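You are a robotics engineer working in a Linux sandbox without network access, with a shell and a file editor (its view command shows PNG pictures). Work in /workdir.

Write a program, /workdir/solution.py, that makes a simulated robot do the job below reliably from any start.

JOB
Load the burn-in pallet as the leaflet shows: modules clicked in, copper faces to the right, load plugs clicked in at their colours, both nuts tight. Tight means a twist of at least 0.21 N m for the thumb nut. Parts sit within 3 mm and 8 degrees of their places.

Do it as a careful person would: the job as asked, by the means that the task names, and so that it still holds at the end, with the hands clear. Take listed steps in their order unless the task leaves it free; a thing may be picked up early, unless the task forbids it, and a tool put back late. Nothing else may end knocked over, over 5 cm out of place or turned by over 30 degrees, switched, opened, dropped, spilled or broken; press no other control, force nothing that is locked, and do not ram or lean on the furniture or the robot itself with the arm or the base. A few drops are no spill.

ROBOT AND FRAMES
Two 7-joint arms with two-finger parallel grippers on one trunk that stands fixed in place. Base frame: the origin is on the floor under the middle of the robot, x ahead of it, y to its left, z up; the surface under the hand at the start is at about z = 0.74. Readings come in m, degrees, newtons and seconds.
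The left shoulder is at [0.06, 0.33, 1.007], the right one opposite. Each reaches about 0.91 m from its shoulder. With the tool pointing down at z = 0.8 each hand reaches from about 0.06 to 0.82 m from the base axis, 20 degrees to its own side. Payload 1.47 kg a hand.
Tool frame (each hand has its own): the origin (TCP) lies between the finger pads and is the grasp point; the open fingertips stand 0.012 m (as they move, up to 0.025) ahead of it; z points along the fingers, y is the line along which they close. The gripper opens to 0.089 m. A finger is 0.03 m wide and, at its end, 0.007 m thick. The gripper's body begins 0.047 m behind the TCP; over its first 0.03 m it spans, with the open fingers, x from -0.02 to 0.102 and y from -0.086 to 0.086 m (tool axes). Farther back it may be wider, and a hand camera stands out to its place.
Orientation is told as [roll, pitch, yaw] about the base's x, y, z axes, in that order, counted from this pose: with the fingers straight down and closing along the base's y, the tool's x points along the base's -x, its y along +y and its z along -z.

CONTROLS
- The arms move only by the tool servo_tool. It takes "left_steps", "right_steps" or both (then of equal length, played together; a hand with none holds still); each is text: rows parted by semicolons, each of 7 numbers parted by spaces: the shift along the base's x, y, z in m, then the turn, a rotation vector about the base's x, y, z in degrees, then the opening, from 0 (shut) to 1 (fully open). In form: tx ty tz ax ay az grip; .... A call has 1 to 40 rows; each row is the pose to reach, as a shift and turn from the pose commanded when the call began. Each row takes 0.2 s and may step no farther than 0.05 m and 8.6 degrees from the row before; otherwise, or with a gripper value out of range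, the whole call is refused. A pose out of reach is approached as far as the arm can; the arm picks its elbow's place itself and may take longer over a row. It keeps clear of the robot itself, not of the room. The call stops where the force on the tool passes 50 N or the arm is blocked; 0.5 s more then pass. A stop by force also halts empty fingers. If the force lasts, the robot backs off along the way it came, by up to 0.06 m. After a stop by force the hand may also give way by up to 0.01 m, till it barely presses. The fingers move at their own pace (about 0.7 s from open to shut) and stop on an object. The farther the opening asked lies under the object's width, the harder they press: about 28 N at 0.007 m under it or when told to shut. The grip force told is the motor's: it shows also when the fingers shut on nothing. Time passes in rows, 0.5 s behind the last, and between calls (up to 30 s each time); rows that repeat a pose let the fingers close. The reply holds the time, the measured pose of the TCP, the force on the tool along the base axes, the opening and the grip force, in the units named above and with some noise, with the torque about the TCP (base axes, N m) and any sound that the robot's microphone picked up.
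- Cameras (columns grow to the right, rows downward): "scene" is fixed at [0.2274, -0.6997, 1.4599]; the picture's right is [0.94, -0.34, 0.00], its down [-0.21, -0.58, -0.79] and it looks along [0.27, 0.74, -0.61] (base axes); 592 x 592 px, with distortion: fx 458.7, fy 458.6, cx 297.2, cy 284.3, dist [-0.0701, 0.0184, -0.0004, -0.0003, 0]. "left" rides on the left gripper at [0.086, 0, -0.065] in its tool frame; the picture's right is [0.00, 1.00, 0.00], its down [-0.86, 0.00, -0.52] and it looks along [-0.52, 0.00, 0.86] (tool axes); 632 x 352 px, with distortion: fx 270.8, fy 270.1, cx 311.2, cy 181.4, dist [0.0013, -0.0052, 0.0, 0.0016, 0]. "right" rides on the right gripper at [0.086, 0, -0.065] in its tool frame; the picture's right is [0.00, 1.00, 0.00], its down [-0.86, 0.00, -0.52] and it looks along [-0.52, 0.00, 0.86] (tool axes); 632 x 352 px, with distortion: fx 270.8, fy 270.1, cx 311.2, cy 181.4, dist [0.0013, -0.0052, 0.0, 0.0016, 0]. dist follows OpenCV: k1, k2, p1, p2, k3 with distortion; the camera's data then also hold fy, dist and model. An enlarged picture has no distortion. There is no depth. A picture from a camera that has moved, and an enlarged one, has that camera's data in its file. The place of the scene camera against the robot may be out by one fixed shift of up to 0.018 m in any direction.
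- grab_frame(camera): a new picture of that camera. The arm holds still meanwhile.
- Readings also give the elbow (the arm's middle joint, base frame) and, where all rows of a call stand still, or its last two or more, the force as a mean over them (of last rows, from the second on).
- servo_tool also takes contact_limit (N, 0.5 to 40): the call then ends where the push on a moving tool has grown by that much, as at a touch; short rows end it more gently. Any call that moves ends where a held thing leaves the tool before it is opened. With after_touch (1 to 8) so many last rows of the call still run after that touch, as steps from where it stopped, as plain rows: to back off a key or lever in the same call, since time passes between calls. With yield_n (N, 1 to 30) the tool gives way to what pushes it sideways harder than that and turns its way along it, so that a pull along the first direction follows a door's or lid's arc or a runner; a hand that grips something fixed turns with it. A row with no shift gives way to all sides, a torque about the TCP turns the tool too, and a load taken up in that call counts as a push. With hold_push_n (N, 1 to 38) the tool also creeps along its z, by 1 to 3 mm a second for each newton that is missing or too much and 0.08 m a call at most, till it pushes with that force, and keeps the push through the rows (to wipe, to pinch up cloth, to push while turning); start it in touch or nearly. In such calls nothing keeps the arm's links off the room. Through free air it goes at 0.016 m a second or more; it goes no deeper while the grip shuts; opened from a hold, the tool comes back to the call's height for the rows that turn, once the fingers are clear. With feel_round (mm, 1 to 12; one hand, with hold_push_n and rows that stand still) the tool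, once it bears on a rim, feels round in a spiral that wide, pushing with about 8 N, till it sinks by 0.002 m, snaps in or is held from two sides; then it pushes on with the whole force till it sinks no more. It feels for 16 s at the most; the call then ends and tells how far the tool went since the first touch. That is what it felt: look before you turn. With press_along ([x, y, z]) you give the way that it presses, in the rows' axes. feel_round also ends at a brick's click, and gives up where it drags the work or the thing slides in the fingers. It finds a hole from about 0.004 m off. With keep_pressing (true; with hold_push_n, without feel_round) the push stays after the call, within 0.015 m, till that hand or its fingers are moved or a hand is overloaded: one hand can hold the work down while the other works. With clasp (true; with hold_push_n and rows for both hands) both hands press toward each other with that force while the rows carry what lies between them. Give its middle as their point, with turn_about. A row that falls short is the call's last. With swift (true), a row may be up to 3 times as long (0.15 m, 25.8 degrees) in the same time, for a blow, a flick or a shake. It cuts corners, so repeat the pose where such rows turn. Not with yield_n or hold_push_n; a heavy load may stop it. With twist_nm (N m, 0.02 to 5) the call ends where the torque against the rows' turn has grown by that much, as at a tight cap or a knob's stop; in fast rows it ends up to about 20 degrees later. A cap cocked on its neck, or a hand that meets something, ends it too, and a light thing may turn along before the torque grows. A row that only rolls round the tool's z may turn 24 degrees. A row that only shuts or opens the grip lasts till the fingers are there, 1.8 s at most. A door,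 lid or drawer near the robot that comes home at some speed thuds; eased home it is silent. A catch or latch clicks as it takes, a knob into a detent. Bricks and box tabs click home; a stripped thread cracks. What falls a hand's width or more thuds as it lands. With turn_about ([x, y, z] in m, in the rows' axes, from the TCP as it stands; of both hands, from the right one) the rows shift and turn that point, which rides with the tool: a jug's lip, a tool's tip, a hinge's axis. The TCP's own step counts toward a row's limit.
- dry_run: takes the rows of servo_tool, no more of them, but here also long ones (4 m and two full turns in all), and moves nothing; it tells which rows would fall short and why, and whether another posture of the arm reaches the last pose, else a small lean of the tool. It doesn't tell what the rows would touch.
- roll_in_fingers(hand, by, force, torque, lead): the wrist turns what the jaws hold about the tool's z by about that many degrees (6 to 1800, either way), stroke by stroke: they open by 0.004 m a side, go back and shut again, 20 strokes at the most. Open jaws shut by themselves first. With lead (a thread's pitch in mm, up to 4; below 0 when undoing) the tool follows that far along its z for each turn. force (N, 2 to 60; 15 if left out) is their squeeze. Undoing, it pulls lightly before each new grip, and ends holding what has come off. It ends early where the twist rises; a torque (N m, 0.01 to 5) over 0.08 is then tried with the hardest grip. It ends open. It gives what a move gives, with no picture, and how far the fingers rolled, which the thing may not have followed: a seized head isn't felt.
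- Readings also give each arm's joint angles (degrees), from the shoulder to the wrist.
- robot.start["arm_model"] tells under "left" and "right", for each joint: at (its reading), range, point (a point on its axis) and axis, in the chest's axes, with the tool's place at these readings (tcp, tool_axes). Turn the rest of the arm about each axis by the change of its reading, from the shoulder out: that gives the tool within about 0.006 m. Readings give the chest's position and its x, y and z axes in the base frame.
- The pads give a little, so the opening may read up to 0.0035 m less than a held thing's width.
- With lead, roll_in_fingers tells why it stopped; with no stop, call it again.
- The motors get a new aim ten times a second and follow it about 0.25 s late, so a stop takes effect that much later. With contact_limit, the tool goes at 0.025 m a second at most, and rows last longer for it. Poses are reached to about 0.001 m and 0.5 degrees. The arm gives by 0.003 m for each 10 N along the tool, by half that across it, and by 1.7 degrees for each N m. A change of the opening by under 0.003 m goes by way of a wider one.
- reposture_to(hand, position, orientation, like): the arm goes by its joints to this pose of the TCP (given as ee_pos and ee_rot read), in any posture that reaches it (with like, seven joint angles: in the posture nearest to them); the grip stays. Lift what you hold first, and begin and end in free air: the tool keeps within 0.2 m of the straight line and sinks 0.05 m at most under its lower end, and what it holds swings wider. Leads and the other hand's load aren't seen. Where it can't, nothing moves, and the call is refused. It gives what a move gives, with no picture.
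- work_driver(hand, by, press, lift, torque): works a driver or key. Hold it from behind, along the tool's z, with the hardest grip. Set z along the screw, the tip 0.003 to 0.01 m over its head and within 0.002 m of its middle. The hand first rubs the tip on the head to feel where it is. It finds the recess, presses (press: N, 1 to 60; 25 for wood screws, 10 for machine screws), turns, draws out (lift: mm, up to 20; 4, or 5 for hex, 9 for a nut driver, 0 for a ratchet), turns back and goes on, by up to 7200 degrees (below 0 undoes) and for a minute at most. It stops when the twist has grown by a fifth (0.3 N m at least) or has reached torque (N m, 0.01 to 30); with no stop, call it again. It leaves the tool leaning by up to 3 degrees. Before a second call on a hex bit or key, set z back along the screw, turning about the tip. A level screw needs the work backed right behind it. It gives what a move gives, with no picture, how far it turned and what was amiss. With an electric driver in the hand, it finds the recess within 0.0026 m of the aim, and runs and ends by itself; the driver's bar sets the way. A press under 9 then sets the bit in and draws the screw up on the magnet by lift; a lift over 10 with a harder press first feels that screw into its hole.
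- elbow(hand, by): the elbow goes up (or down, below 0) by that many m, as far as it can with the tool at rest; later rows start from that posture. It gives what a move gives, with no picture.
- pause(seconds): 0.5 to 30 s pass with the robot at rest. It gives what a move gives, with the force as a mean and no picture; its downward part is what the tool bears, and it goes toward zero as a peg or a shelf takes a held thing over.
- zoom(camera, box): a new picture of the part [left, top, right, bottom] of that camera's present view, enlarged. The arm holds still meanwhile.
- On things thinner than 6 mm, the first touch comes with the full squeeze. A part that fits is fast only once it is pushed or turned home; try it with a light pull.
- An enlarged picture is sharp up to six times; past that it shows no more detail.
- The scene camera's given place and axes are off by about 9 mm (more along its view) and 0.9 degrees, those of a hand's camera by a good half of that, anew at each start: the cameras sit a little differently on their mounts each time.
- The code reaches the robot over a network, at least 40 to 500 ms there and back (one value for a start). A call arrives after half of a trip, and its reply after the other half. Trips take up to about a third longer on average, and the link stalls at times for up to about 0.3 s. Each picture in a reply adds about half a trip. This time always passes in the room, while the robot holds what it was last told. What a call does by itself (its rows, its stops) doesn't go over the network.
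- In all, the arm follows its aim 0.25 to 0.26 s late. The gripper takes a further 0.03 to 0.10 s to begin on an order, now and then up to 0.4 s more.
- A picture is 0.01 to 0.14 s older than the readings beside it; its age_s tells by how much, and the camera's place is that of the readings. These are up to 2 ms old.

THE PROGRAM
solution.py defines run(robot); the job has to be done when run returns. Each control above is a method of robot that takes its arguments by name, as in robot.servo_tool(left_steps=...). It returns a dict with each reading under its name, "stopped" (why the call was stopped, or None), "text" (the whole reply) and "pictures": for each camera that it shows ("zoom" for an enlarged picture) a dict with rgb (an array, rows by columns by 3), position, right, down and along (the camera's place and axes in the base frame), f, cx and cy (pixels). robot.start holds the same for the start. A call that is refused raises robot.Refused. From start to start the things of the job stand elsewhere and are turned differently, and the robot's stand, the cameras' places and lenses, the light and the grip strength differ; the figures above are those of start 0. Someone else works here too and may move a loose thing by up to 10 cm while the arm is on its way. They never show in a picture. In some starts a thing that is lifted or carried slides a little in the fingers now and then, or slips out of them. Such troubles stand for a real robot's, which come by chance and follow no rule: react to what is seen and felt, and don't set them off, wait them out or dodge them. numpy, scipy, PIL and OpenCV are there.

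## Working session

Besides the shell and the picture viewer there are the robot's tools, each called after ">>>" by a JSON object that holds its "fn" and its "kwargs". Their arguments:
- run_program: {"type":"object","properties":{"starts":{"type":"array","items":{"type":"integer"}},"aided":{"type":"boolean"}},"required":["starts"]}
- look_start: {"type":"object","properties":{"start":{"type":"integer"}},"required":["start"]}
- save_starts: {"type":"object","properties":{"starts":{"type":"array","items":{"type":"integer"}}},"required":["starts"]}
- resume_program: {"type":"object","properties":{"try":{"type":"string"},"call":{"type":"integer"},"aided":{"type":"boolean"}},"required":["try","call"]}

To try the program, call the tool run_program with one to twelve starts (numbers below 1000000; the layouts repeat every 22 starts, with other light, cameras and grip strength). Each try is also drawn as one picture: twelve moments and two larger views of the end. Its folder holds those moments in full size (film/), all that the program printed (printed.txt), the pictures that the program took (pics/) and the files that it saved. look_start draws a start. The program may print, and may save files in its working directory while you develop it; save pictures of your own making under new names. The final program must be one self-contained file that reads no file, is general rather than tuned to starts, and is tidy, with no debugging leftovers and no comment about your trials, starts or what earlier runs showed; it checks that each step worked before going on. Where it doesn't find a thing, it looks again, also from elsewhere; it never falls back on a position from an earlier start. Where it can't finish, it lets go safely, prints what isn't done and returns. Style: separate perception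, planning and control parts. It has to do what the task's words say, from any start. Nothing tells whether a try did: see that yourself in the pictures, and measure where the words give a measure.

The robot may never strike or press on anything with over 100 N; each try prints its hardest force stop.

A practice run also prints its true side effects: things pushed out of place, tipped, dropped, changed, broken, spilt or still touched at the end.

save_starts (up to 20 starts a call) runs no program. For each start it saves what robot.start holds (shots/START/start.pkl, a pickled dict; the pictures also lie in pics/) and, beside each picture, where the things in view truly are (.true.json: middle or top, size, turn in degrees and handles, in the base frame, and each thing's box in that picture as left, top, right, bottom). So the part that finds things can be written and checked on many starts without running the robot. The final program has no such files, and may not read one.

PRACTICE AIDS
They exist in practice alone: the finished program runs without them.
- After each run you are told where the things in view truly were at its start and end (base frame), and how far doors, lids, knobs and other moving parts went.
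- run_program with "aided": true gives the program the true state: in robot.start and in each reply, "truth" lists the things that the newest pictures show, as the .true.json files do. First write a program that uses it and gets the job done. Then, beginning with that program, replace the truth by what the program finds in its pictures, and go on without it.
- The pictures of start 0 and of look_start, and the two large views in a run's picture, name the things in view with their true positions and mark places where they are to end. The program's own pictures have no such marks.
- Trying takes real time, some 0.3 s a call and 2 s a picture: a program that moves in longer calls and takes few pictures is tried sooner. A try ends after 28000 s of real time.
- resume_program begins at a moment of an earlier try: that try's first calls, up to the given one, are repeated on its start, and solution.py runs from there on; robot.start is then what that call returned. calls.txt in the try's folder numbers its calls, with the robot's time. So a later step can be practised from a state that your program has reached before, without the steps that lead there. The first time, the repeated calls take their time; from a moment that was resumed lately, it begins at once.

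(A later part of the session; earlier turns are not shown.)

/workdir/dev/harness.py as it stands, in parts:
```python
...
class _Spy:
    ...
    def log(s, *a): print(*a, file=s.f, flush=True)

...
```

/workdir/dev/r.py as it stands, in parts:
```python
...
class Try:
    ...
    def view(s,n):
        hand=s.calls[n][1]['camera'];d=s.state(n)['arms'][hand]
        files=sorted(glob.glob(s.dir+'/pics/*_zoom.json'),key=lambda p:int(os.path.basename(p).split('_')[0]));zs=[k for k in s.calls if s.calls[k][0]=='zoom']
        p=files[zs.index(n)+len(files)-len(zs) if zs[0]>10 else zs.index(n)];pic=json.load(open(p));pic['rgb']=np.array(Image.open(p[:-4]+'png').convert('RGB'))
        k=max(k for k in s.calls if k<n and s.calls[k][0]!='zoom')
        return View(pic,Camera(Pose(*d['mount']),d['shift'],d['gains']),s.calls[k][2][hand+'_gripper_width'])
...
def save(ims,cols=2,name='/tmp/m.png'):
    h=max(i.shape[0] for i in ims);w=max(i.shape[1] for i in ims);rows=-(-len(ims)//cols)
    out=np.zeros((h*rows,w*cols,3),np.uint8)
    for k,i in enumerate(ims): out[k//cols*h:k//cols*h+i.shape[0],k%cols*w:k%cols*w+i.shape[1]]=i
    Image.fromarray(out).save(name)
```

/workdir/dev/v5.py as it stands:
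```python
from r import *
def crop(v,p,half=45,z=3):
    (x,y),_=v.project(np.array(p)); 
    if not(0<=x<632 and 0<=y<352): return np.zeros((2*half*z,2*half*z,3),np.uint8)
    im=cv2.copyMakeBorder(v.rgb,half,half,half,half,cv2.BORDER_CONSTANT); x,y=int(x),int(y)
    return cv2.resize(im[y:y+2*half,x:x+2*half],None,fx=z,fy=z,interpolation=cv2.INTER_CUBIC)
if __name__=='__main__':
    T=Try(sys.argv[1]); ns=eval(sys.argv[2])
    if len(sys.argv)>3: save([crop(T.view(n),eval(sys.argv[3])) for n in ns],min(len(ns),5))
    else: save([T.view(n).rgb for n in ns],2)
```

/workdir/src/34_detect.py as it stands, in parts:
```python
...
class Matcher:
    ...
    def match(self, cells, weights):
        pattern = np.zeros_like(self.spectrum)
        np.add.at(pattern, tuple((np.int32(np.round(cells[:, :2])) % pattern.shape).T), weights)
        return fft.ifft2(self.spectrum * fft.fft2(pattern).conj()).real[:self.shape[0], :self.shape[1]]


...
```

```bash
cd /workdir; for s in 2 3 8; do echo "=== $s"; grep -n -E "ODD|ADVANCE|hunt.*-> .|take_in|MISHAP|> run|> find" runs/022_start$s/log.txt | cut -c1-210 | head -48; done
```

```text
=== 2
55:== ADVANCE sleeve call 46 t 78 real 161 cpu 29
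56:== ODD sleeve@P(312.3 210.7 739.7 y0.0 t0.0) edge P(585.7 -196.5 753.7 y27.2 t0.0) up [0. 0. 1.]
57:> run sleeve@P(312.3 210.7 739.7 y0.0 t0.0) Carry(carry right w22 c0.4 Stop(P(312.3 210.7 805.2 y-90.0 t0.0) o38) Stop(P(585.7 -196.5 819.2 y177.2 t0.0) o38)) None
98:  = hunt  sleeve at [ 585.7 -196.5  786.7] reach 0.17 views 3 -> 0.96 [ 560.7 -235.5  750.7] up [100.   0.   0.] truth-est [0.3 0.5 0.3] yaw -16.0 tilt 90 cpu6.0
111:  = hunt  sleeve at [ 560.7 -235.5  750.7] reach 0.04 views 5 -> 1.02 [ 560.8 -235.4  750.7] up [100.   0.   0.] truth-est [0.2 0.4 0.3] yaw -16.0 tilt 90 cpu9.0
112:  = take_in sleeve@P(551.5 -267.1 750.7 y-106.3 t90.0) seated False cpu0.7
113:== ADVANCE sleeve call 78 t 188 real 296 cpu 50
115:> run sleeve@P(566.0 228.0 739.7 y0.0 t0.0) Carry(fit right w22 c2.4 Stop(P(558.6 215.1 801.7 y-120.0 t20.0) o38) Stop(P(600.9 -177.8 815.7 y-164.2 t20.0) o38)) 150
138:== ADVANCE sleeve call 92 t 234 real 361 cpu 52
139:== ODD sleeve@P(551.5 -267.1 750.7 y-106.3 t90.0) edge P(502.6 149.0 753.7 y129.3 t0.0) up [0. 0. 1.]
140:> run sleeve@P(551.5 -267.1 750.7 y-106.3 t90.0) Carry(carry left w22 c6.6 Stop(P(560.0 -230.8 774.0 y-107.5 t21.1) o32) Stop(P(493.0 170.3 791.0 y114.3 t70.0) o38)) None
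178:  = hunt  sleeve at [502.6 149.  786.7] reach 0.17 views 3 -> 0.96 [472.8 194.6 750.2] up [73.6 67.7  0.1] truth-est [0.2 0.4 0.8] yaw 20.0 tilt 90 cpu5.1
186:  = hunt  sleeve at [472.8 194.6 750.2] reach 0.04 views 5 -> 1.05 [472.8 194.6 750.7] up [100.   0.   0.] truth-est [0.2 0.4 0.3] yaw 20.0 tilt 90 cpu7.8
187:  = take_in sleeve@P(484.3 163.6 750.7 y-69.6 t90.0) seated False cpu0.7
188:== ADVANCE sleeve call 121 t 328 real 498 cpu 80
190:> run sleeve@P(484.3 163.6 750.7 y-69.6 t90.0) Carry(fit left w22 c6.9 Stop(P(460.9 226.6 768.2 y110.4 t60.0) o28) Stop(P(620.0 140.8 820.9 y-119.8 t30.0) o38)) -150
214:== ADVANCE sleeve call 136 t 391 real 593 cpu 85
215:== ADVANCE locking bar call 136 t 391 real 593 cpu 85
217:> run locking bar@P(757.1 -12.0 739.7 y88.1 t0.0) Carry(slide right w28 c10.2 Stop(P(752.5 -154.1 769.6 y-91.9 t10.0) o44) Stop(P(707.5 -154.1 769.6 y-91.9 t10.0) o34)) 0
240:== ADVANCE locking bar call 152 t 432 real 638 cpu 88
242:> run locking bar@P(712.9 -12.2 739.7 y88.1 t0.0) Carry(fit right w28 c3.7 Stop(P(712.8 -14.3 769.6 y-91.9 t10.0) o38) Stop(P(612.0 -26.9 849.6 y-89.9 t10.0) o44)) 0
272:== ADVANCE locking bar call 171 t 466 real 678 cpu 89
273:== ADVANCE thumb nut call 171 t 466 real 678 cpu 89
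274:== ODD thumb nut@P(501.1 -358.3 739.7 y0.0 t0.0) edge P(540.0 148.1 753.7 y179.7 t0.0) up [0. 0. 1.]
275:> run thumb nut@P(501.1 -358.3 739.7 y0.0 t0.0) Carry(carry right w30 c0.6 Stop(P(497.4 -359.3 771.8 y-165.0 t10.0) o46) Stop(P(536.6 146.2 785.8 y-150.3 t10.0) o46)) None
312:  = hunt  thumb nut at [540.  148.1 762.7] reach 0.17 views 3 -> 0.48 [532.1 155.6 753.6] up [ 86.  -36.8  35.5]  | 0.48 [576.7  36.4 783.1] up [-83.6   1.  -54.9]  | 0.47 [576.1  78.8 771.8] up [-63.5  71.
322:  = hunt  thumb nut at [532.1 155.6 753.6] reach 0.04 views 5 -> 0.48 [532.1 155.6 754. ] up [87.7 33.2 34.7]  cpu5.6
332:  = hunt  thumb nut at [576.7  36.4 783.1] reach 0.04 views 5 -> 0.45 [571.2  31.8 776.3] up [-97.2  23.3   1.7]  | 0.37 [577.1  79.1 776.1] up [-10.2  93.3  34.4]  cpu7.5
333:== ADVANCE thumb nut call 209 t 560 real 792 cpu 112
335:> run thumb nut@P(739.5 315.0 739.7 y0.0 t0.0) Carry(carry left w30 c5.9 Stop(P(737.8 315.4 771.2 y165.0 t10.0) o46) Stop(P(420.5 12.9 771.2 y150.0 t10.0) o46)) 150
359:== ADVANCE thumb nut call 225 t 610 real 845 cpu 115
361:> run thumb nut@P(422.0 12.0 739.7 y150.0 t0.0) Carry(fit right w30 c0.4 Stop(P(422.0 12.0 769.9 y-120.0 t0.0) o46) Stop(P(613.3 -173.6 870.2 y-164.1 t0.0) o46)) 150
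391:== ADVANCE thumb nut call 243 t 794 real 1120 cpu 116
392:> find thumb nut 
441:  = hunt  thumb nut at [ 250.  -250.   739.7] reach 0.10 views 3 -> 0.32 [ 205.  -302.   761.4] up [-73.2   2.  -68.1]  cpu3.7
442:  = hunt  thumb nut at [250.  -50.  739.7] reach 0.10 views 3 ->  cpu4.0
443:  = hunt  thumb nut at [250.  150.  739.7] reach 0.10 views 2 ->  cpu2.5
444:  = hunt  thumb nut at [250.  350.  739.7] reach 0.10 views 3 ->  cpu4.0
445:  = hunt  thumb nut at [250.  550.  739.7] reach 0.10 views 2 ->  cpu3.1
446:  = hunt  thumb nut at [ 450.  -650.   739.7] reach 0.10 views 2 -> 0.43 [ 515.5 -699.   754.7] up [100.   0.   0.]  | 0.39 [ 519.6 -654.2  760.8] up [99.6 -5.4  7.2]  | 0.39 [ 527.8 -547.4  757.6] up [ 51.
447:  = hunt  thumb nut at [ 450.  -450.   739.7] reach 0.10 views 3 ->  cpu0.6
448:  = hunt  thumb nut at [ 450.  -250.   739.7] reach 0.10 views 4 -> 0.49 [ 517.2 -276.   806.2] up [-28.3 -88.2  37.7]  | 0.43 [ 508.5 -251.7  758.6] up [-97.7 -16.1  13.7]  | 0.41 [ 540.9 -267.3  754.7] up
449:  = hunt  thumb nut at [450.  -50.  739.7] reach 0.10 views 4 -> 0.51 [ 533.6 -104.9  784.5] up [ -2.1 100.    0.4]  | 0.50 [527.1 -17.4 780.8] up [99.3 -3.1 11.7]  | 0.48 [526.2  28.6 782.7] up [21.5 96.8 
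450:  = hunt  thumb nut at [450.  150.  739.7] reach 0.10 views 4 -> 0.72 [532.  155.8 753.6] up [88.7 26.2 38. ]  | 0.48 [434.8 139.5 797.5] up [-14.  -70.9  69.1]  | 0.30 [417.5 133.  755. ] up [-41.4  62.9 -
451:  = hunt  thumb nut at [450.  350.  739.7] reach 0.10 views 4 -> 0.50 [521.3 299.9 793.2] up [ 89.  -45.6   2.4]  | 0.31 [536.4 303.2 754.7] up [100.   0.   0.]  cpu4.7
452:  = hunt  thumb nut at [450.  550.  739.7] reach 0.10 views 3 ->  cpu3.2
453:  = hunt  thumb nut at [ 650.  -650.   739.7] reach 0.10 views 2 -> 0.31 [ 665.4 -597.7  754.7] up [100.   0.   0.]  | 0.31 [ 578.  -655.   754.7] up [100.   0.   0.]  cpu3.6
454:  = hunt  thumb nut at [ 650.  -450.   739.7] reach 0.10 views 3 -> 0.42 [ 668.6 -463.1  760.1] up [79.8 60.1 -3.9]  | 0.35 [ 688.7 -356.4  776.6] up [ 18.9 -95.7 -22. ]  cpu4.9
=== 3
55:== ADVANCE sleeve call 46 t 80 real 154 cpu 32
56:== ODD sleeve@P(611.2 551.5 739.9 y0.0 t0.0) edge P(515.2 261.7 753.9 y94.2 t0.0) up [0. 0. 1.]
57:> run sleeve@P(611.2 551.5 739.9 y0.0 t0.0) Carry(carry left w22 c0.4 Stop(P(611.2 551.5 805.3 y-150.0 t0.0) o38) Stop(P(515.2 261.7 819.3 y154.2 t0.0) o38)) None
94:  = hunt  sleeve at [515.2 261.7 786.9] reach 0.17 views 3 -> 0.97 [473.  260.5 749.5] up [99.8 -6.5 -0.2] truth-est [ 0.  -0.5  1.5] yaw -93.0 tilt 90 | 0.39 [647.5 416.  759.3] up [ 78.2 -38.1 -49.4]  | 0.
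109:  = hunt  sleeve at [473.  260.5 749.5] reach 0.04 views 5 -> 0.93 [473.  260.6 749.8] up [ 94.  -34.2  -0.9] truth-est [-0.  -0.6  1.2] yaw -93.0 tilt 90 cpu7.8
110:  = take_in sleeve@P(440.1 262.4 750.0 y156.9 t89.5) seated False cpu0.7
111:== ADVANCE sleeve call 78 t 195 real 295 cpu 50
113:> run sleeve@P(345.5 431.1 739.9 y0.0 t0.0) Carry(fit left w22 c0.7 Stop(P(346.8 431.9 804.5 y-150.0 t10.0) o38) Stop(P(616.4 -24.5 818.5 y-93.0 t10.0) o38)) 150
136:== ADVANCE sleeve call 92 t 238 real 346 cpu 53
137:== ODD sleeve@P(440.1 262.4 750.0 y156.9 t89.5) edge P(588.9 -79.2 764.9 y-67.6 t90.0) up [1. 0. 0.]
138:> run sleeve@P(440.1 262.4 750.0 y156.9 t89.5) Carry(carry left w22 c2.1 Stop(P(499.4 257.2 772.2 y177.4 t11.6) o38) Stop(P(586.3 -73.1 787.7 y112.4 t10.0) o38)) None
174:  = hunt  sleeve at [576.3 -48.7 764.9] reach 0.17 views 3 -> 0.86 [573.9 -59.5 758.5] up [ 4.9 95.9 28. ] truth-est [ 0.1 -0.5  1.5] yaw -159.0 tilt 74 cpu4.2
189:  = hunt  sleeve at [573.9 -59.5 758.5] reach 0.04 views 5 -> 0.89 [574.  -59.5 758.5] up [ 23.  -93.2 -28. ] truth-est [ 0.  -0.5  1.5] yaw -159.0 tilt 74 cpu7.0
190:  = take_in sleeve@P(559.0 -31.6 767.7 y42.1 t73.7) seated False cpu0.7
191:== ADVANCE sleeve call 124 t 331 real 482 cpu 71
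193:> run sleeve@P(559.0 -31.6 767.7 y42.1 t73.7) Carry(fit left w22 c4.6 Stop(P(555.7 -26.1 786.5 y117.3 t53.7) o38) Stop(P(639.5 259.0 831.4 y117.0 t20.0) o38)) -150
215:== ADVANCE sleeve call 137 t 371 real 537 cpu 76
216:== ADVANCE locking bar call 137 t 371 real 537 cpu 76
218:> run locking bar@P(754.5 124.3 739.9 y92.3 t0.0) Carry(fit left w28 c3.9 Stop(P(754.5 124.5 770.1 y92.3 t10.0) o44) Stop(P(624.4 123.8 850.1 y86.9 t10.0) o44)) 0
247:== ADVANCE locking bar call 155 t 405 real 583 cpu 78
248:== ADVANCE thumb nut call 155 t 405 real 583 cpu 78
249:== ODD thumb nut@P(528.8 -276.8 739.9 y0.0 t0.0) edge P(503.0 -23.4 753.9 y-47.4 t0.0) up [0. 0. 1.]
250:> run thumb nut@P(528.8 -276.8 739.9 y0.0 t0.0) Carry(carry right w30 c0.3 Stop(P(528.8 -276.8 770.0 y-165.0 t0.0) o46) Stop(P(503.0 -23.4 784.0 y-137.4 t0.0) o46)) None
289:  = hunt  thumb nut at [503.  -23.4 762.9] reach 0.17 views 3 -> 0.59 [416.2 148.9 790. ] up [-89.1 -43.3  13.6]  | 0.52 [587.7 121.7 767.5] up [-10.3 -88.4  45.6]  | 0.50 [497.  -22.9 752.3] up [ 81.5 -33.
301:  = hunt  thumb nut at [416.2 148.9 790. ] reach 0.04 views 5 -> 0.47 [416.3 164.6 805.3] up [ 97.8 -19.   -8.1]  cpu5.5
311:  = hunt  thumb nut at [587.7 121.7 767.5] reach 0.04 views 5 -> 0.40 [580.8 126.9 766.2] up [ 36.6 -89.4  25.8]  | 0.38 [589.8  73.5 769.1] up [-93.3 -28.7 -21.8]  | 0.34 [588.3 178.6 772. ] up [ 36.  -77.
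312:== ADVANCE thumb nut call 195 t 515 real 708 cpu 99
314:> run thumb nut@P(732.8 327.6 739.9 y0.0 t0.0) Carry(fit left w30 c0.6 Stop(P(732.8 327.6 770.0 y180.0 t0.0) o46) Stop(P(616.3 -26.3 870.3 y147.0 t0.0) o46)) 150
346:== ADVANCE thumb nut call 214 t 713 real 1029 cpu 101
347:> find thumb nut 
393:  = hunt  thumb nut at [ 250.  -250.   739.9] reach 0.10 views 3 ->  cpu3.7
394:  = hunt  thumb nut at [250.  -50.  739.9] reach 0.10 views 3 ->  cpu4.3
395:  = hunt  thumb nut at [250.  150.  739.9] reach 0.10 views 2 -> 0.35 [206.6 234.7 752.2] up [-70.5 -21.6  67.5]  | 0.30 [207.1 111.3 752.9] up [-69.9  23.9  67.4]  cpu2.7
396:  = hunt  thumb nut at [250.  350.  739.9] reach 0.10 views 2 -> 0.36 [198.2 295.3 754.1] up [ 21.7  68.  -70. ]  | 0.33 [198.2 347.4 754.1] up [ 47.6 -53.4 -69.9]  cpu2.6
397:  = hunt  thumb nut at [250.  550.  739.9] reach 0.10 views 2 -> 0.43 [205.4 629.2 750.9] up [-73.3  -8.5  67.5]  cpu2.4
398:  = hunt  thumb nut at [ 450.  -650.   739.9] reach 0.10 views 2 -> 0.47 [ 545.  -678.5  762.2] up [-80.2  -5.5 -59.5]  | 0.44 [ 544.9 -716.   754.3] up [ 45.3  49.2 -74.3]  | 0.39 [ 518.2 -558.3  747.4] up
399:  = hunt  thumb nut at [ 450.  -450.   739.9] reach 0.10 views 3 -> 0.32 [ 522.3 -502.7  754.9] up [100.   0.   0.]  | 0.31 [ 514.4 -394.1  754.9] up [100.   0.   0.]  cpu3.6
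400:  = hunt  thumb nut at [ 450.  -250.   739.9] reach 0.10 views 4 -> 0.50 [ 374.5 -154.3  809.5] up [-15.3 -94.5 -28.7]  | 0.49 [ 385.7 -167.1  764.1] up [94.7 30.8 -9. ]  | 0.43 [ 536.  -184.6  807.7] up [ 
401:  = hunt  thumb nut at [450.  -50.  739.9] reach 0.10 views 4 -> 0.42 [497.  -23.1 753.5] up [-63.4  59.9  48.9]  | 0.42 [535.1  31.9 784.7] up [83.4 52.4 17. ]  cpu4.9
402:  = hunt  thumb nut at [450.  150.  739.9] reach 0.10 views 4 -> 0.41 [542.2 194.8 783.1] up [-46.5 -86.6 -18.4]  | 0.41 [537.   68.  780.5] up [-53.4  84.    9.4]  | 0.38 [539.5 155.  784.4] up [ 87.6 -47.
403:  = hunt  thumb nut at [450.  350.  739.9] reach 0.10 views 4 -> 0.51 [454.5 419.9 754.9] up [100.   0.   0.]  | 0.44 [521.3 364.5 754.9] up [100.   0.   0.]  | 0.36 [548.2 231.5 784.1] up [-11.1 -98.   16.
404:  = hunt  thumb nut at [450.  550.  739.9] reach 0.10 views 4 ->  cpu0.7
405:  = hunt  thumb nut at [450.  750.  739.9] reach 0.10 views 2 ->  cpu2.8
406:  = hunt  thumb nut at [ 650.  -650.   739.9] reach 0.10 views 2 -> 0.46 [ 596.7 -724.4  761.6] up [  3.9 -62.2 -78.2]  | 0.34 [ 573.7 -683.3  774.4] up [67.2 73.5 -9.5]  | 0.32 [ 617.4 -660.7  802.9] up [ 
407:  = hunt  thumb nut at [ 650.  -450.   739.9] reach 0.10 views 3 -> 0.55 [ 683.2 -347.1  804.4] up [ 52.5 -64.2  55.8]  | 0.45 [ 579.1 -516.3  754.9] up [100.   0.   0.]  cpu4.7
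408:  = hunt  thumb nut at [ 650.  -250.   739.9] reach 0.10 views 4 -> 0.51 [ 686.4 -347.9  804.2] up [-83.9   8.2  53.7]  | 0.39 [ 698.7 -328.7  754.9] up [100.   0.   0.]  | 0.32 [ 708.8 -234.3  777.2] up [ 
409:  = hunt  thumb nut at [650.  -50.  739.9] reach 0.10 views 4 -> 0.47 [652.7  20.4 770.3] up [-27.9 -93.2  23. ]  | 0.33 [555.5  25.3 767. ] up [23.8 83.3 49.9]  | 0.32 [695.9 -82.  775.4] up [80.8 49.7 31.
410:  = hunt  thumb nut at [650.  150.  739.9] reach 0.10 views 4 -> 0.44 [666.4 176.6 777.5] up [ 31.4 -93.  -18.9]  | 0.43 [670.7 220.2 775.4] up [ -1.5 -97.3 -23.1]  | 0.41 [663.6 125.5 772. ] up [ 93.  -31.
=== 8
55:== ADVANCE sleeve call 46 t 88 real 153 cpu 29
56:== ODD sleeve@P(579.7 362.4 739.7 y0.0 t0.0) edge P(678.8 -195.7 764.7 y-102.3 t90.0) up [1. 0. 0.]
57:> run sleeve@P(579.7 362.4 739.7 y0.0 t0.0) Carry(carry right w22 c4.1 Stop(P(568.1 342.2 807.0 y-120.0 t60.0) o38) Stop(P(678.6 -197.0 788.1 y77.7 t30.0) o38)) None
97:  = hunt  sleeve at [ 685.9 -163.5  764.7] reach 0.17 views 3 -> 0.90 [ 695.8 -168.3  750.7] up [100.   0.   0.] truth-est [0.2 0.3 0.3] yaw -4.0 tilt 90 | 0.40 [ 698.6 -136.1  750.7] up [100.   0.   0.] tru
105:  = hunt  sleeve at [ 695.8 -168.3  750.7] reach 0.04 views 5 -> 0.83 [ 695.7 -168.3  750.7] up [100.   0.   0.] truth-est [0.3 0.3 0.3] yaw -4.0 tilt 90 cpu6.5
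106:  = take_in sleeve@P(698.2 -135.4 750.7 y85.8 t90.0) seated False cpu0.7
107:== ADVANCE sleeve call 76 t 205 real 297 cpu 49
109:> run sleeve@P(773.4 363.9 739.7 y0.0 t0.0) Carry(fit left w22 c2.5 Stop(P(759.1 360.1 801.7 y-165.0 t20.0) o38) Stop(P(609.1 -170.3 815.7 y132.6 t20.0) o38)) 150
135:== ADVANCE sleeve call 92 t 265 real 370 cpu 52
156:  = hunt  sleeve at [ 695.7 -168.3  750.7] reach 0.17 views 3 -> 0.82 [ 696.1 -168.1  750.7] up [100.   0.   0.] truth-est [-0.1  0.1  0.3] yaw -4.0 tilt 90 cpu5.4
171:  = hunt  sleeve at [ 696.1 -168.1  750.7] reach 0.04 views 5 -> 0.79 [ 695.9 -168.1  750.7] up [100.   0.   0.] truth-est [0.1 0.1 0.3] yaw -4.0 tilt 90 cpu6.2
172:  = take_in sleeve@P(698.5 -135.2 750.7 y85.5 t90.0) seated False cpu0.7
173:== ADVANCE sleeve call 113 t 358 real 713 cpu 282
190:  = hunt  sleeve at [ 695.9 -168.1  750.7] reach 0.17 views 3 -> 0.69 [ 695.9 -168.2  750.7] up [100.   0.   0.] truth-est [0.1 0.2 0.3] yaw -4.0 tilt 90 cpu4.7
200:  = hunt  sleeve at [ 695.9 -168.2  750.7] reach 0.04 views 5 -> 0.69 [ 695.9 -168.2  750.7] up [100.   0.   0.] truth-est [0.1 0.2 0.3] yaw -4.0 tilt 90 cpu6.0
201:== ADVANCE sleeve call 128 t 426 real 927 cpu 436
202:> find sleeve 
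254:  = hunt  sleeve at [ 250.  -250.   739.7] reach 0.10 views 3 -> 0.46 [ 223.8 -209.4  784.4] up [ 70.6  62.1 -34.2]  | 0.39 [ 216.6 -242.1  776. ] up [ 10.4 -96.5 -24.1]  cpu3.9
255:  = hunt  sleeve at [250.  -50.  739.7] reach 0.10 views 3 -> 0.49 [223.  -42.7 783.4] up [-85.5 -28.6 -43.3]  | 0.40 [217.9  -3.3 777.6] up [65.2 51.8 55.3]  | 0.39 [ 212.4 -136.1  771.1] up [ 62.3  20.5 -
256:  = hunt  sleeve at [250.  150.  739.7] reach 0.10 views 2 -> 0.41 [213.  174.3 772.7] up [-60.7 -25.8  75.1]  | 0.41 [217.3 219.2 777.5] up [-91.3  -1.3 -40.7]  | 0.39 [210.5 138.6 769.8] up [-54.7  41.2  
257:  = hunt  sleeve at [250.  350.  739.7] reach 0.10 views 3 -> 0.41 [216.5 275.4 776.2] up [ 33.  -58.3 -74.3]  | 0.40 [219.3 306.6 779.4] up [67.  49.  55.7]  | 0.39 [209.4 240.2 772.5] up [-48.7  52.2  70.
258:  = hunt  sleeve at [250.  550.  739.7] reach 0.10 views 2 ->  cpu0.3
259:  = hunt  sleeve at [ 450.  -650.   739.7] reach 0.10 views 2 -> 0.42 [ 531.7 -551.4  772.7] up [  0.   0. 100.]  cpu2.8
260:  = hunt  sleeve at [ 450.  -450.   739.7] reach 0.10 views 3 -> 0.36 [ 529.9 -545.7  789.8] up [ 0.1 10.3 99.5]  cpu4.2
261:  = hunt  sleeve at [ 450.  -250.   739.7] reach 0.10 views 4 ->  cpu5.9
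262:  = hunt  sleeve at [450.  -50.  739.7] reach 0.10 views 4 -> 0.38 [411.5 -80.4 772.7] up [  0.   0. 100.]  cpu5.9
263:  = hunt  sleeve at [450.  150.  739.7] reach 0.10 views 4 ->  cpu5.5
264:  = hunt  sleeve at [450.  350.  739.7] reach 0.10 views 4 ->  cpu4.4
265:  = hunt  sleeve at [450.  550.  739.7] reach 0.10 views 4 ->  cpu5.3
266:  = hunt  sleeve at [ 650.  -650.   739.7] reach 0.10 views 2 -> 0.45 [ 600.7 -548.6  772.7] up [  0.   0. 100.]  cpu3.3
267:  = hunt  sleeve at [ 650.  -450.   739.7] reach 0.10 views 3 -> 0.39 [ 600.6 -548.   772.7] up [  0.   0. 100.]  cpu4.7
268:  = hunt  sleeve at [ 650.  -250.   739.7] reach 0.10 views 4 -> 0.78 [ 696.  -168.2  750.7] up [100.   0.   0.] truth-est [-0.   0.2  0.3] yaw -4.0 tilt 90 cpu4.6
269:  = hunt  sleeve at [650.  -50.  739.7] reach 0.10 views 4 -> 0.83 [ 696.  -168.4  750.7] up [100.   0.   0.] truth-est [0.  0.4 0.3] yaw -4.0 tilt 90 cpu5.6
270:  = hunt  sleeve at [650.  150.  739.7] reach 0.10 views 4 ->  cpu5.2
271:  = hunt  sleeve at [650.  350.  739.7] reach 0.10 views 4 ->  cpu5.0
272:  = hunt  sleeve at [650.  550.  739.7] reach 0.10 views 4 ->  cpu4.8
273:  = hunt  sleeve at [ 850.  -450.   739.7] reach 0.10 views 2 ->  cpu0.3
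274:  = hunt  sleeve at [ 850.  -250.   739.7] reach 0.10 views 2 ->  cpu0.3
275:  = hunt  sleeve at [850.  350.  739.7] reach 0.10 views 2 -> 0.35 [771.7 301.9 750.7] up [100.   0.   0.]  cpu3.4
276:  = hunt  sleeve at [850.  550.  739.7] reach 0.10 views 2 ->  cpu0.3
284:  = hunt  sleeve at [ 696.  -168.4  750.7] reach 0.04 views 5 -> 0.78 [ 696.  -168.3  750.7] up [100.   0.   0.] truth-est [-0.   0.3  0.3] yaw -4.0 tilt 90 cpu6.2
285:  = take_in sleeve@P(698.5 -135.4 750.7 y85.7 t90.0) seated False cpu0.6
286:== ADVANCE sleeve call 162 t 520 real 1128 cpu 537
304:  = hunt  sleeve at [ 696.  -168.3  750.7] reach 0.17 views 3 -> 0.70 [ 695.9 -168.2  750.7] up [100.   0.   0.] truth-est [0.1 0.2 0.3] yaw -4.0 tilt 90 | 0.38 [ 698.5 -137.3  750.7] up [100.   0.   0.] tr
319:  = hunt  sleeve at [ 695.9 -168.2  750.7] reach 0.04 views 5 -> 0.74 [ 695.9 -168.3  750.7] up [100.   0.   0.] truth-est [0.1 0.3 0.3] yaw -4.0 tilt 90 | 0.40 [ 698.7 -137.1  750.7] up [100.   0.   0.] tr
320:== ADVANCE sleeve call 181 t 605 real 1394 cpu 693
321:> find sleeve 
373:  = hunt  sleeve at [ 250.  -250.   739.7] reach 0.10 views 3 -> 0.42 [ 219.  -213.5  778.8] up [ 94.9 -12.6 -28.8]  | 0.38 [ 211.8 -243.6  770.4] up [ 72.9 -64.9 -21.9]  | 0.32 [ 215.6 -297.9  774.6] up [ 
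```

```bash
cd /workdir; for s in 11 14 17; do echo "=== $s"; grep -n -E "ODD|hunt.*reach 0.(17|04).*-> .|take_in|MISHAP|> run|> find" runs/022_start$s/log.txt | grep -E "nut|MISHAP" | cut -c1-230 | head -22; done; echo === 2;  grep -n -E "hunt.*reach 0.(17|04).*-> .|take_in|MISHAP|> run|> find|confirm thumb" runs/022_start2/log.txt | awk -F: '$1>452' | cut -c1-200 | head -20;  echo === 3;  grep -n -E "hunt.*(497|496|498)\.|take_in|MISHAP|> run|> find|confirm thumb" runs/022_start3/log.txt | awk -F: '$1>280' | cut -c1-260 | head
```

```text
=== 11
263:== ODD thumb nut@P(746.6 355.2 739.8 y0.0 t0.0) edge P(384.6 257.9 753.8 y-128.0 t0.0) up [0. 0. 1.]
264:> run thumb nut@P(746.6 355.2 739.8 y0.0 t0.0) Carry(carry left w30 c0.7 Stop(P(744.9 354.7 771.3 y-165.0 t10.0) o46) Stop(P(384.4 259.6 785.3 y97.0 t10.0) o46)) None
295:  = hunt  thumb nut at [384.6 257.9 762.8] reach 0.17 views 3 -> 0.49 [413.1 360.6 795.8] up [-77.5 -60.  -19.9]  | 0.46 [482.1 226.6 773.6] up [ 96.5 -22.2 -13.7]  | 0.40 [416.9 197.1 771.7] up [100.    0.2  -0.9]  cpu5.0
304:  = hunt  thumb nut at [413.1 360.6 795.8] reach 0.04 views 5 -> 0.46 [411.1 386.7 798.2] up [-63.7  76.9   5.4]  | 0.35 [425.2 376.3 754.8] up [100.   0.   0.]  cpu6.7
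313:  = hunt  thumb nut at [482.1 226.6 773.6] reach 0.04 views 5 -> 0.52 [501.9 177.1 771.4] up [ 63.4  55.6 -53.7]  | 0.41 [481.  225.6 775.5] up [ 92.1 -37.3 -11. ]  | 0.33 [436.4 205.5 780.9] up [-80.9  58.8   1.6]  cpu7.3
316:> run thumb nut@P(483.8 -286.6 739.8 y0.0 t0.0) Carry(carry right w30 c5.7 Stop(P(483.8 -286.6 769.9 y135.0 t0.0) o46) Stop(P(416.0 -14.0 769.9 y-105.0 t0.0) o46)) -150
340:> run thumb nut@P(416.0 -14.0 739.8 y-105.0 t0.0) Carry(fit left w30 c0.4 Stop(P(416.0 -14.0 769.9 y120.0 t0.0) o46) Stop(P(493.4 278.9 870.2 y-170.7 t0.0) o46)) -150
355:!! MISHAP the thumb nut slipped out of the fingers [442.8  80.3 867.8]
368:  = hunt  thumb nut at [442.8  80.3 867.8] reach 0.17 views 3 -> 0.82 [464.3  31.6 748.8] up [  -0.    0. -100.]  | 0.45 [546.3  81.3 773.1] up [  3.4  94.1 -33.7]  | 0.45 [483.  221.7 771.8] up [  2.1 -91.4  40.5]  cpu4.6
377:  = hunt  thumb nut at [464.3  31.6 748.8] reach 0.04 views 5 -> 0.86 [464.3  31.6 748.8] up [  -0.    0. -100.]  | 0.31 [497.1  62.7 780.9] up [ 95.2 -27.5 -13.3]  cpu6.0
378:  = take_in thumb nut@P(464.3 31.6 757.8 y13.6 t0.0) seated False cpu0.7
379:  = hunt  thumb nut at [442.8  80.3 867.8] reach 0.17 views 3 -> 0.45 [482.5 221.2 771.7] up [-32.7 -86.   39.3]  | 0.45 [546.8  81.2 772.4] up [ 43.2 -85.1 -29.8]  | 0.43 [499.1 173.7 769.5] up [99.9  3.5 -3.9]  cpu4.4
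388:  = hunt  thumb nut at [482.5 221.2 771.7] reach 0.04 views 5 -> 0.42 [482.7 219.8 772.4] up [ 91.8 -39.6   0.2]  | 0.40 [502.9 175.7 772.7] up [84.7  9.  52.4]  | 0.35 [433.7 192.7 783.3] up [99.5 -9.1 -4. ]  cpu6.9
397:  = hunt  thumb nut at [546.8  81.2 772.4] reach 0.04 views 5 -> 0.48 [563.3  31.6 767. ] up [-98.6  -1.8 -16.7]  | 0.43 [525.3 126.1 771.8] up [ -1.7 -99.9   4.3]  | 0.40 [542.2  79.7 776.4] up [-12.3 -87.7 -46.5]  cpu7.6
400:> run thumb nut@P(464.3 31.6 757.8 y13.6 t0.0) Carry(carry right w30 c3.9 Stop(P(447.7 27.6 769.2 y-166.4 t60.0) o46) Stop(P(432.4 -6.0 771.9 y180.0 t30.0) o46)) -150
424:> run thumb nut@P(421.0 -6.0 754.8 y-0.0 t90.0) Carry(carry right w30 c9.5 Stop(P(389.6 -6.0 771.9 y-0.0 t30.0) o46) Stop(P(304.4 -218.5 771.2 y-75.0 t60.0) o46)) -150
437:!! MISHAP the thumb nut slipped out of the fingers [ 301.1 -202.5  884.8]
456:  = hunt  thumb nut at [ 301.1 -202.5  884.8] reach 0.17 views 3 -> 0.49 [ 355.7 -130.7  807.4] up [ 91.1 -13.5  38.9]  | 0.32 [ 114.1 -311.8  747.9] up [-41.1  51.2  75.4]  cpu3.9
464:  = hunt  thumb nut at [ 355.7 -130.7  807.4] reach 0.04 views 5 -> 0.50 [ 363.4 -124.1  805.9] up [ -1.  -94.8  31.9]  cpu5.1
467:> run thumb nut@P(300.6 -213.3 739.8 y0.0 t0.0) Carry(fit left w30 c0.4 Stop(P(300.6 -213.3 769.9 y90.0 t0.0) o46) Stop(P(493.1 278.8 870.2 y-170.7 t0.0) o46)) -150
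498:> find thumb nut 
580:  = hunt  thumb nut at [549.9 556.6 792.5] reach 0.04 views 5 -> 0.55 [577.  579.6 754.8] up [100.   0.   0.]  | 0.43 [551.3 558.9 796.9] up [-67.1  59.4  44.5]  | 0.39 [584.  562.6 790.4] up [  7.3  -3.6 -99.7]  cpu7.1
=== 14
314:== ODD thumb nut@P(572.5 -404.9 739.9 y0.0 t0.0) edge P(552.5 -208.3 768.9 y32.3 t90.0) up [1. 0. 0.]
315:> run thumb nut@P(572.5 -404.9 739.9 y0.0 t0.0) Carry(carry right w30 c6.1 Stop(P(584.4 -411.8 773.6 y150.0 t30.0) o46) Stop(P(524.0 -226.3 782.6 y-147.7 t60.0) o36)) None
360:  = hunt  thumb nut at [ 544.9 -213.1  768.9] reach 0.17 views 3 -> 0.82 [ 534.4 -230.2  748.9] up [  -0.    0. -100.]  | 0.53 [ 514.5 -335.4  808.8] up [ 43.7 -85.5 -27.8]  | 0.47 [ 606.4 -259.6  807.5] up [-75.5  65.2  -7.4]
370:  = hunt  thumb nut at [ 534.4 -230.2  748.9] reach 0.04 views 5 -> 0.81 [ 534.2 -230.3  748.9] up [  -0.    0. -100.]  | 0.51 [ 592.4 -272.4  806.7] up [92.4 37.7  5.7]  cpu6.6
371:  = take_in thumb nut@P(534.2 -230.3 757.9 y-96.5 t0.0) seated False cpu0.6
374:> run thumb nut@P(723.0 211.8 739.9 y0.0 t0.0) Carry(carry left w30 c5.8 Stop(P(723.0 211.8 770.0 y-150.0 t0.0) o46) Stop(P(378.0 6.0 770.0 y135.0 t0.0) o46)) 150
398:> run thumb nut@P(378.0 6.0 739.9 y-45.0 t0.0) Carry(fit left w30 c0.4 Stop(P(378.0 6.0 770.0 y135.0 t0.0) o46) Stop(P(568.7 111.9 870.3 y164.3 t0.0) o46)) -150
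426:== ODD thumb nut@P(534.2 -230.3 757.9 y-96.5 t0.0) edge P(490.2 -210.0 771.9 y74.5 t0.0) up [-0.  0. -1.]
427:> run thumb nut@P(534.2 -230.3 757.9 y-96.5 t0.0) Carry(carry right w30 c1.7 Stop(P(535.4 -238.2 770.0 y98.5 t0.0) o40) Stop(P(498.2 -210.1 784.0 y179.5 t0.0) o46)) None
468:  = hunt  thumb nut at [ 490.2 -210.   762.9] reach 0.17 views 3 -> 0.59 [ 487.  -215.4  756.6] up [-20.3  66.4 -71.9]  | 0.58 [ 590.8 -260.7  813.1] up [ 45.1 -85.1 -26.9]  | 0.55 [531.4 -90.3 773.7] up [-18.4  84.7 -49.9]  c
476:  = hunt  thumb nut at [ 487.  -215.4  756.6] reach 0.04 views 5 -> 0.63 [ 487.  -215.4  756.4] up [ -4.9  69.1 -72.1]  cpu5.1
477:  = take_in thumb nut@P(486.8 -221.6 762.9 y2.3 t43.8) seated False cpu0.6
480:> run thumb nut@P(486.8 -221.6 762.9 y2.3 t43.8) Carry(carry right w30 c3.5 Stop(P(485.9 -221.3 782.3 y-88.5 t14.0) o46) Stop(P(364.6 -100.3 768.6 y120.0 t60.0) o46)) 150
492:!! MISHAP the thumb nut slipped out of the fingers [ 484.8 -215.   879.6]
510:> run thumb nut@P(491.6 -264.7 739.9 y0.0 t0.0) Carry(fit right w30 c0.4 Stop(P(491.6 -264.7 770.0 y165.0 t0.0) o46) Stop(P(565.3 -188.0 870.3 y179.4 t0.0) o46)) 150
=== 17
255:== ODD thumb nut@P(742.0 385.8 739.8 y0.0 t0.0) edge P(506.8 281.4 768.8 y77.2 t90.0) up [1. 0. 0.]
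256:> run thumb nut@P(742.0 385.8 739.8 y0.0 t0.0) Carry(carry left w30 c4.9 Stop(P(733.0 401.4 771.8 y120.0 t60.0) o46) Stop(P(499.7 250.3 786.8 y77.2 t30.0) o40)) None
296:> run thumb nut@P(491.5 294.4 739.8 y0.0 t0.0) Carry(fit left w30 c0.4 Stop(P(491.5 294.4 770.0 y105.0 t0.0) o46) Stop(P(608.4 251.7 870.3 y-163.2 t0.0) o46)) -150
329:== ODD thumb nut@P(566.4 -273.5 739.8 y0.0 t0.0) edge P(501.2 75.4 753.8 y-44.6 t0.0) up [0. 0. 1.]
330:> run thumb nut@P(566.4 -273.5 739.8 y0.0 t0.0) Carry(carry right w30 c0.4 Stop(P(564.7 -272.5 770.0 y150.0 t0.0) o46) Stop(P(499.2 75.4 784.0 y-179.6 t0.0) o46)) None
370:  = hunt  thumb nut at [501.2  75.4 762.8] reach 0.17 views 3 -> 0.59 [486.7  74.2 754.8] up [100.   0.   0.]  | 0.45 [581.1  97.6 775.9] up [-83.6  53.3 -13. ]  | 0.45 [580.3 152.9 772.9] up [-87.7  -7.5  47.4]  cpu5.3
379:  = hunt  thumb nut at [486.7  74.2 754.8] reach 0.04 views 5 -> 0.69 [486.7  74.1 754.8] up [100.   0.   0.]  | 0.34 [528.1  46.9 779.7] up [ 26.3 -86.   43.8]  | 0.34 [525.9 104.2 779.5] up [89.9  9.1 42.9]  cpu6.8
380:  = take_in thumb nut@P(495.7 74.5 754.8 y2.5 t90.0) seated False cpu0.7
383:> run thumb nut@P(495.7 74.5 754.8 y2.5 t90.0) Carry(carry left w30 c9.3 Stop(P(464.3 73.1 772.0 y2.5 t30.0) o46) Stop(P(301.6 197.5 771.3 y-105.0 t60.0) o46)) 150
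405:> run thumb nut@P(306.0 214.0 739.8 y75.0 t0.0) Carry(fit right w30 c0.4 Stop(P(306.0 214.0 770.0 y-90.0 t0.0) o46) Stop(P(618.3 -47.7 870.3 y-178.1 t0.0) o46)) 150
=== 2
476:  = hunt  thumb nut at [532.  155.8 753.6] reach 0.04 views 5 -> 0.55 [531.8 155.6 754.5] up [-15.9  91.8  36.3]  | 0.43 [572.2  82.3 774.3] up [ 63.4 -59.1  50. ]  | 0.39 [580.4  93.9 814.1] up [
491:  = hunt  thumb nut at [943.4 249.6 755.8] reach 0.04 views 4 ->  cpu5.1
500:  = hunt  thumb nut at [649.9 -71.9 776. ] reach 0.04 views 5 -> 0.44 [ 653.1 -126.2  769.6] up [-76.7  56.1  31.1]  | 0.43 [652.6 -75.4 769. ] up [92.4 23.1 30.4]  | 0.42 [652.  -23.3 767.3] up [
513:  = hunt  thumb nut at [ 616.8 -246.3  809.5] reach 0.04 views 5 -> 0.52 [ 612.1 -255.7  806.5] up [87.7  8.8 47.2]  | 0.35 [ 647.2 -253.9  754.7] up [100.   0.   0.]  | 0.33 [ 606.4 -281.8  763.8
526:  = hunt  thumb nut at [ 533.6 -104.9  784.5] reach 0.04 views 5 -> 0.51 [ 575.6 -125.7  774.7] up [85.9 49.5 13. ]  | 0.42 [578.1 -77.2 769.9] up [88.8  6.6 45.6]  | 0.34 [530.1 -74.6 781.9] up [
541:  = hunt  thumb nut at [585.   61.4 739.7] reach 0.17 views 3 -> 0.71 [532.1 155.4 753.6] up [92.4  1.7 38.1]  | 0.50 [572.   79.4 767.3] up [ 95.4 -26.2  14.5]  | 0.46 [572.3  31.3 771.1] up [ 89
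554:  = hunt  thumb nut at [532.1 155.4 753.6] reach 0.04 views 5 -> 0.48 [532.  155.5 753.5] up [ 37.7 -84.7  37.6]  cpu4.3
569:  = hunt  thumb nut at [572.   79.4 767.3] reach 0.04 views 5 -> 0.49 [571.9  79.6 767.5] up [ 83.1 -52.6  17.8]  | 0.43 [572.1  28.8 771.8] up [99.7  7.7  1.3]  | 0.34 [525.5  79.6 782.5] up [ 34
595:  = hunt  thumb nut at [ 587.4 -108.5  739.7] reach 0.17 views 3 -> 0.51 [571.9  22.5 770.8] up [-86.3 -33.  -38.3]  | 0.49 [573.7 -27.3 775.6] up [-11.2  89.8  42.6]  | 0.45 [574.2 -76.6 771.5] u
605:  = hunt  thumb nut at [571.9  22.5 770.8] reach 0.04 views 5 -> 0.49 [575.   26.4 769.9] up [ 83.3 -45.4 -31.7]  | 0.42 [572.7 -25.1 772.1] up [ 86.5 -49.9  -4.9]  | 0.42 [571.1  74.4 772.8] up [
613:  = hunt  thumb nut at [573.7 -27.3 775.6] reach 0.04 views 5 -> 0.49 [572.4 -24.1 767. ] up [82.4 56.1  7.6]  | 0.46 [573.2 -74.8 772.9] up [-89.4 -11.6 -43.3]  | 0.41 [572.2  26.6 771.1] up [ 91
625:  = hunt  thumb nut at [ 150.  -518.   739.7] reach 0.17 views 3 ->  cpu4.1
637:  = hunt  thumb nut at [ 150.  -200.   739.7] reach 0.17 views 3 -> 0.32 [ 117.4 -342.4  755.9] up [-88.8 -17.5  42.5]  cpu4.7
652:  = hunt  thumb nut at [150.  110.  739.7] reach 0.17 views 3 ->  cpu5.2
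667:  = hunt  thumb nut at [ 150.  -696.   739.7] reach 0.17 views 3 ->  cpu5.1
683:  = hunt  thumb nut at [154.  378.  739.7] reach 0.17 views 3 -> 0.38 [115.9 342.5 747.6] up [-66.4 -47.1  58. ]  cpu4.1
698:  = hunt  thumb nut at [ 150.  -370.   739.7] reach 0.17 views 3 -> 0.33 [ 120.2 -332.4  756.5] up [ 76.8 -29.7  56.7]  cpu5.1
712:  = hunt  thumb nut at [ 666.  -672.   739.7] reach 0.17 views 3 -> 0.52 [ 809.  -829.2  780.7] up [-56.6   8.4 -82. ]  | 0.45 [ 797.1 -709.4  772.3] up [-61.7 -39.5  68.1]  | 0.40 [ 578.8 -839.7 
727:  = hunt  thumb nut at [ 809.  -829.2  780.7] reach 0.04 views 5 -> 0.50 [ 850.4 -811.3  851.5] up [ 57.1 -46.  -68. ]  | 0.43 [ 808.4 -833.   781.8] up [ 52.3 -60.4 -60.1]  cpu7.3
737:  = hunt  thumb nut at [ 797.1 -709.4  772.3] reach 0.04 views 5 -> 0.44 [ 849.9 -717.2  864.1] up [-56.2 -32.6  76. ]  | 0.37 [ 796.6 -683.9  765.9] up [89.7 36.8 24.3]  | 0.33 [ 804.6 -711.9  77
=== 3
289:  = hunt  thumb nut at [503.  -23.4 762.9] reach 0.17 views 3 -> 0.59 [416.2 148.9 790. ] up [-89.1 -43.3  13.6]  | 0.52 [587.7 121.7 767.5] up [-10.3 -88.4  45.6]  | 0.50 [497.  -22.9 752.3] up [ 81.5 -33.8  47.1]  cpu5.2
314:> run thumb nut@P(732.8 327.6 739.9 y0.0 t0.0) Carry(fit left w30 c0.6 Stop(P(732.8 327.6 770.0 y180.0 t0.0) o46) Stop(P(616.3 -26.3 870.3 y147.0 t0.0) o46)) 150
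323:  = confirm thumb nut True views 1 match 0.74 d[ 0.  -0.6  0. ] r[0. 0. 0.]  cpu0.0
347:> find thumb nut 
401:  = hunt  thumb nut at [450.  -50.  739.9] reach 0.10 views 4 -> 0.42 [497.  -23.1 753.5] up [-63.4  59.9  48.9]  | 0.42 [535.1  31.9 784.7] up [83.4 52.4 17. ]  cpu4.9
509:!! MISHAP the way is blocked [558.9 424.6 918.4]
549:> find thumb nut 
668:  = hunt  thumb nut at [505.4 -22.4 754.9] reach 0.04 views 5 -> 0.45 [496.9 -23.  752.7] up [81.9 32.  47.7]  cpu6.7
1094:!! MISHAP a thumb nut was not found None
```

```bash
cd /workdir; sed -n 296,322p runs/022_start2/log.txt | grep zoom; sed -n 275,290p runs/022_start3/log.txt | grep zoom; cd dev; python3 - <<'E'
from v5 import *
import re
def zs(name,a,b): return [int(m[1]) for l in open('/workdir/runs/%s/log.txt'%name).read().split('\n')[a:b] if (m:=re.match(r'  #(\d+) zoom',l))]
T=Try('022_start2'); U=Try('022_start3')
a=zs('022_start2',296,322)[-6:];b=zs('022_start3',275,290)[-3:];print(a,b)
ims=[crop(T.view(n),(0.532,0.1556,0.7536),30,4) for n in a]
ims+=[crop(U.view(n),(0.497,-0.023,0.753),30,4) for n in b]
save(ims,3)
E
```

```text
  #188 zoom l 
  #191 zoom l 
  #193 zoom l 
  #196 zoom l 
  #198 zoom l 
  #201 zoom l 
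  #172 zoom r 
  #175 zoom r 
  #178 zoom r 
[188, 191, 193, 196, 198, 201] [175, 178]
```

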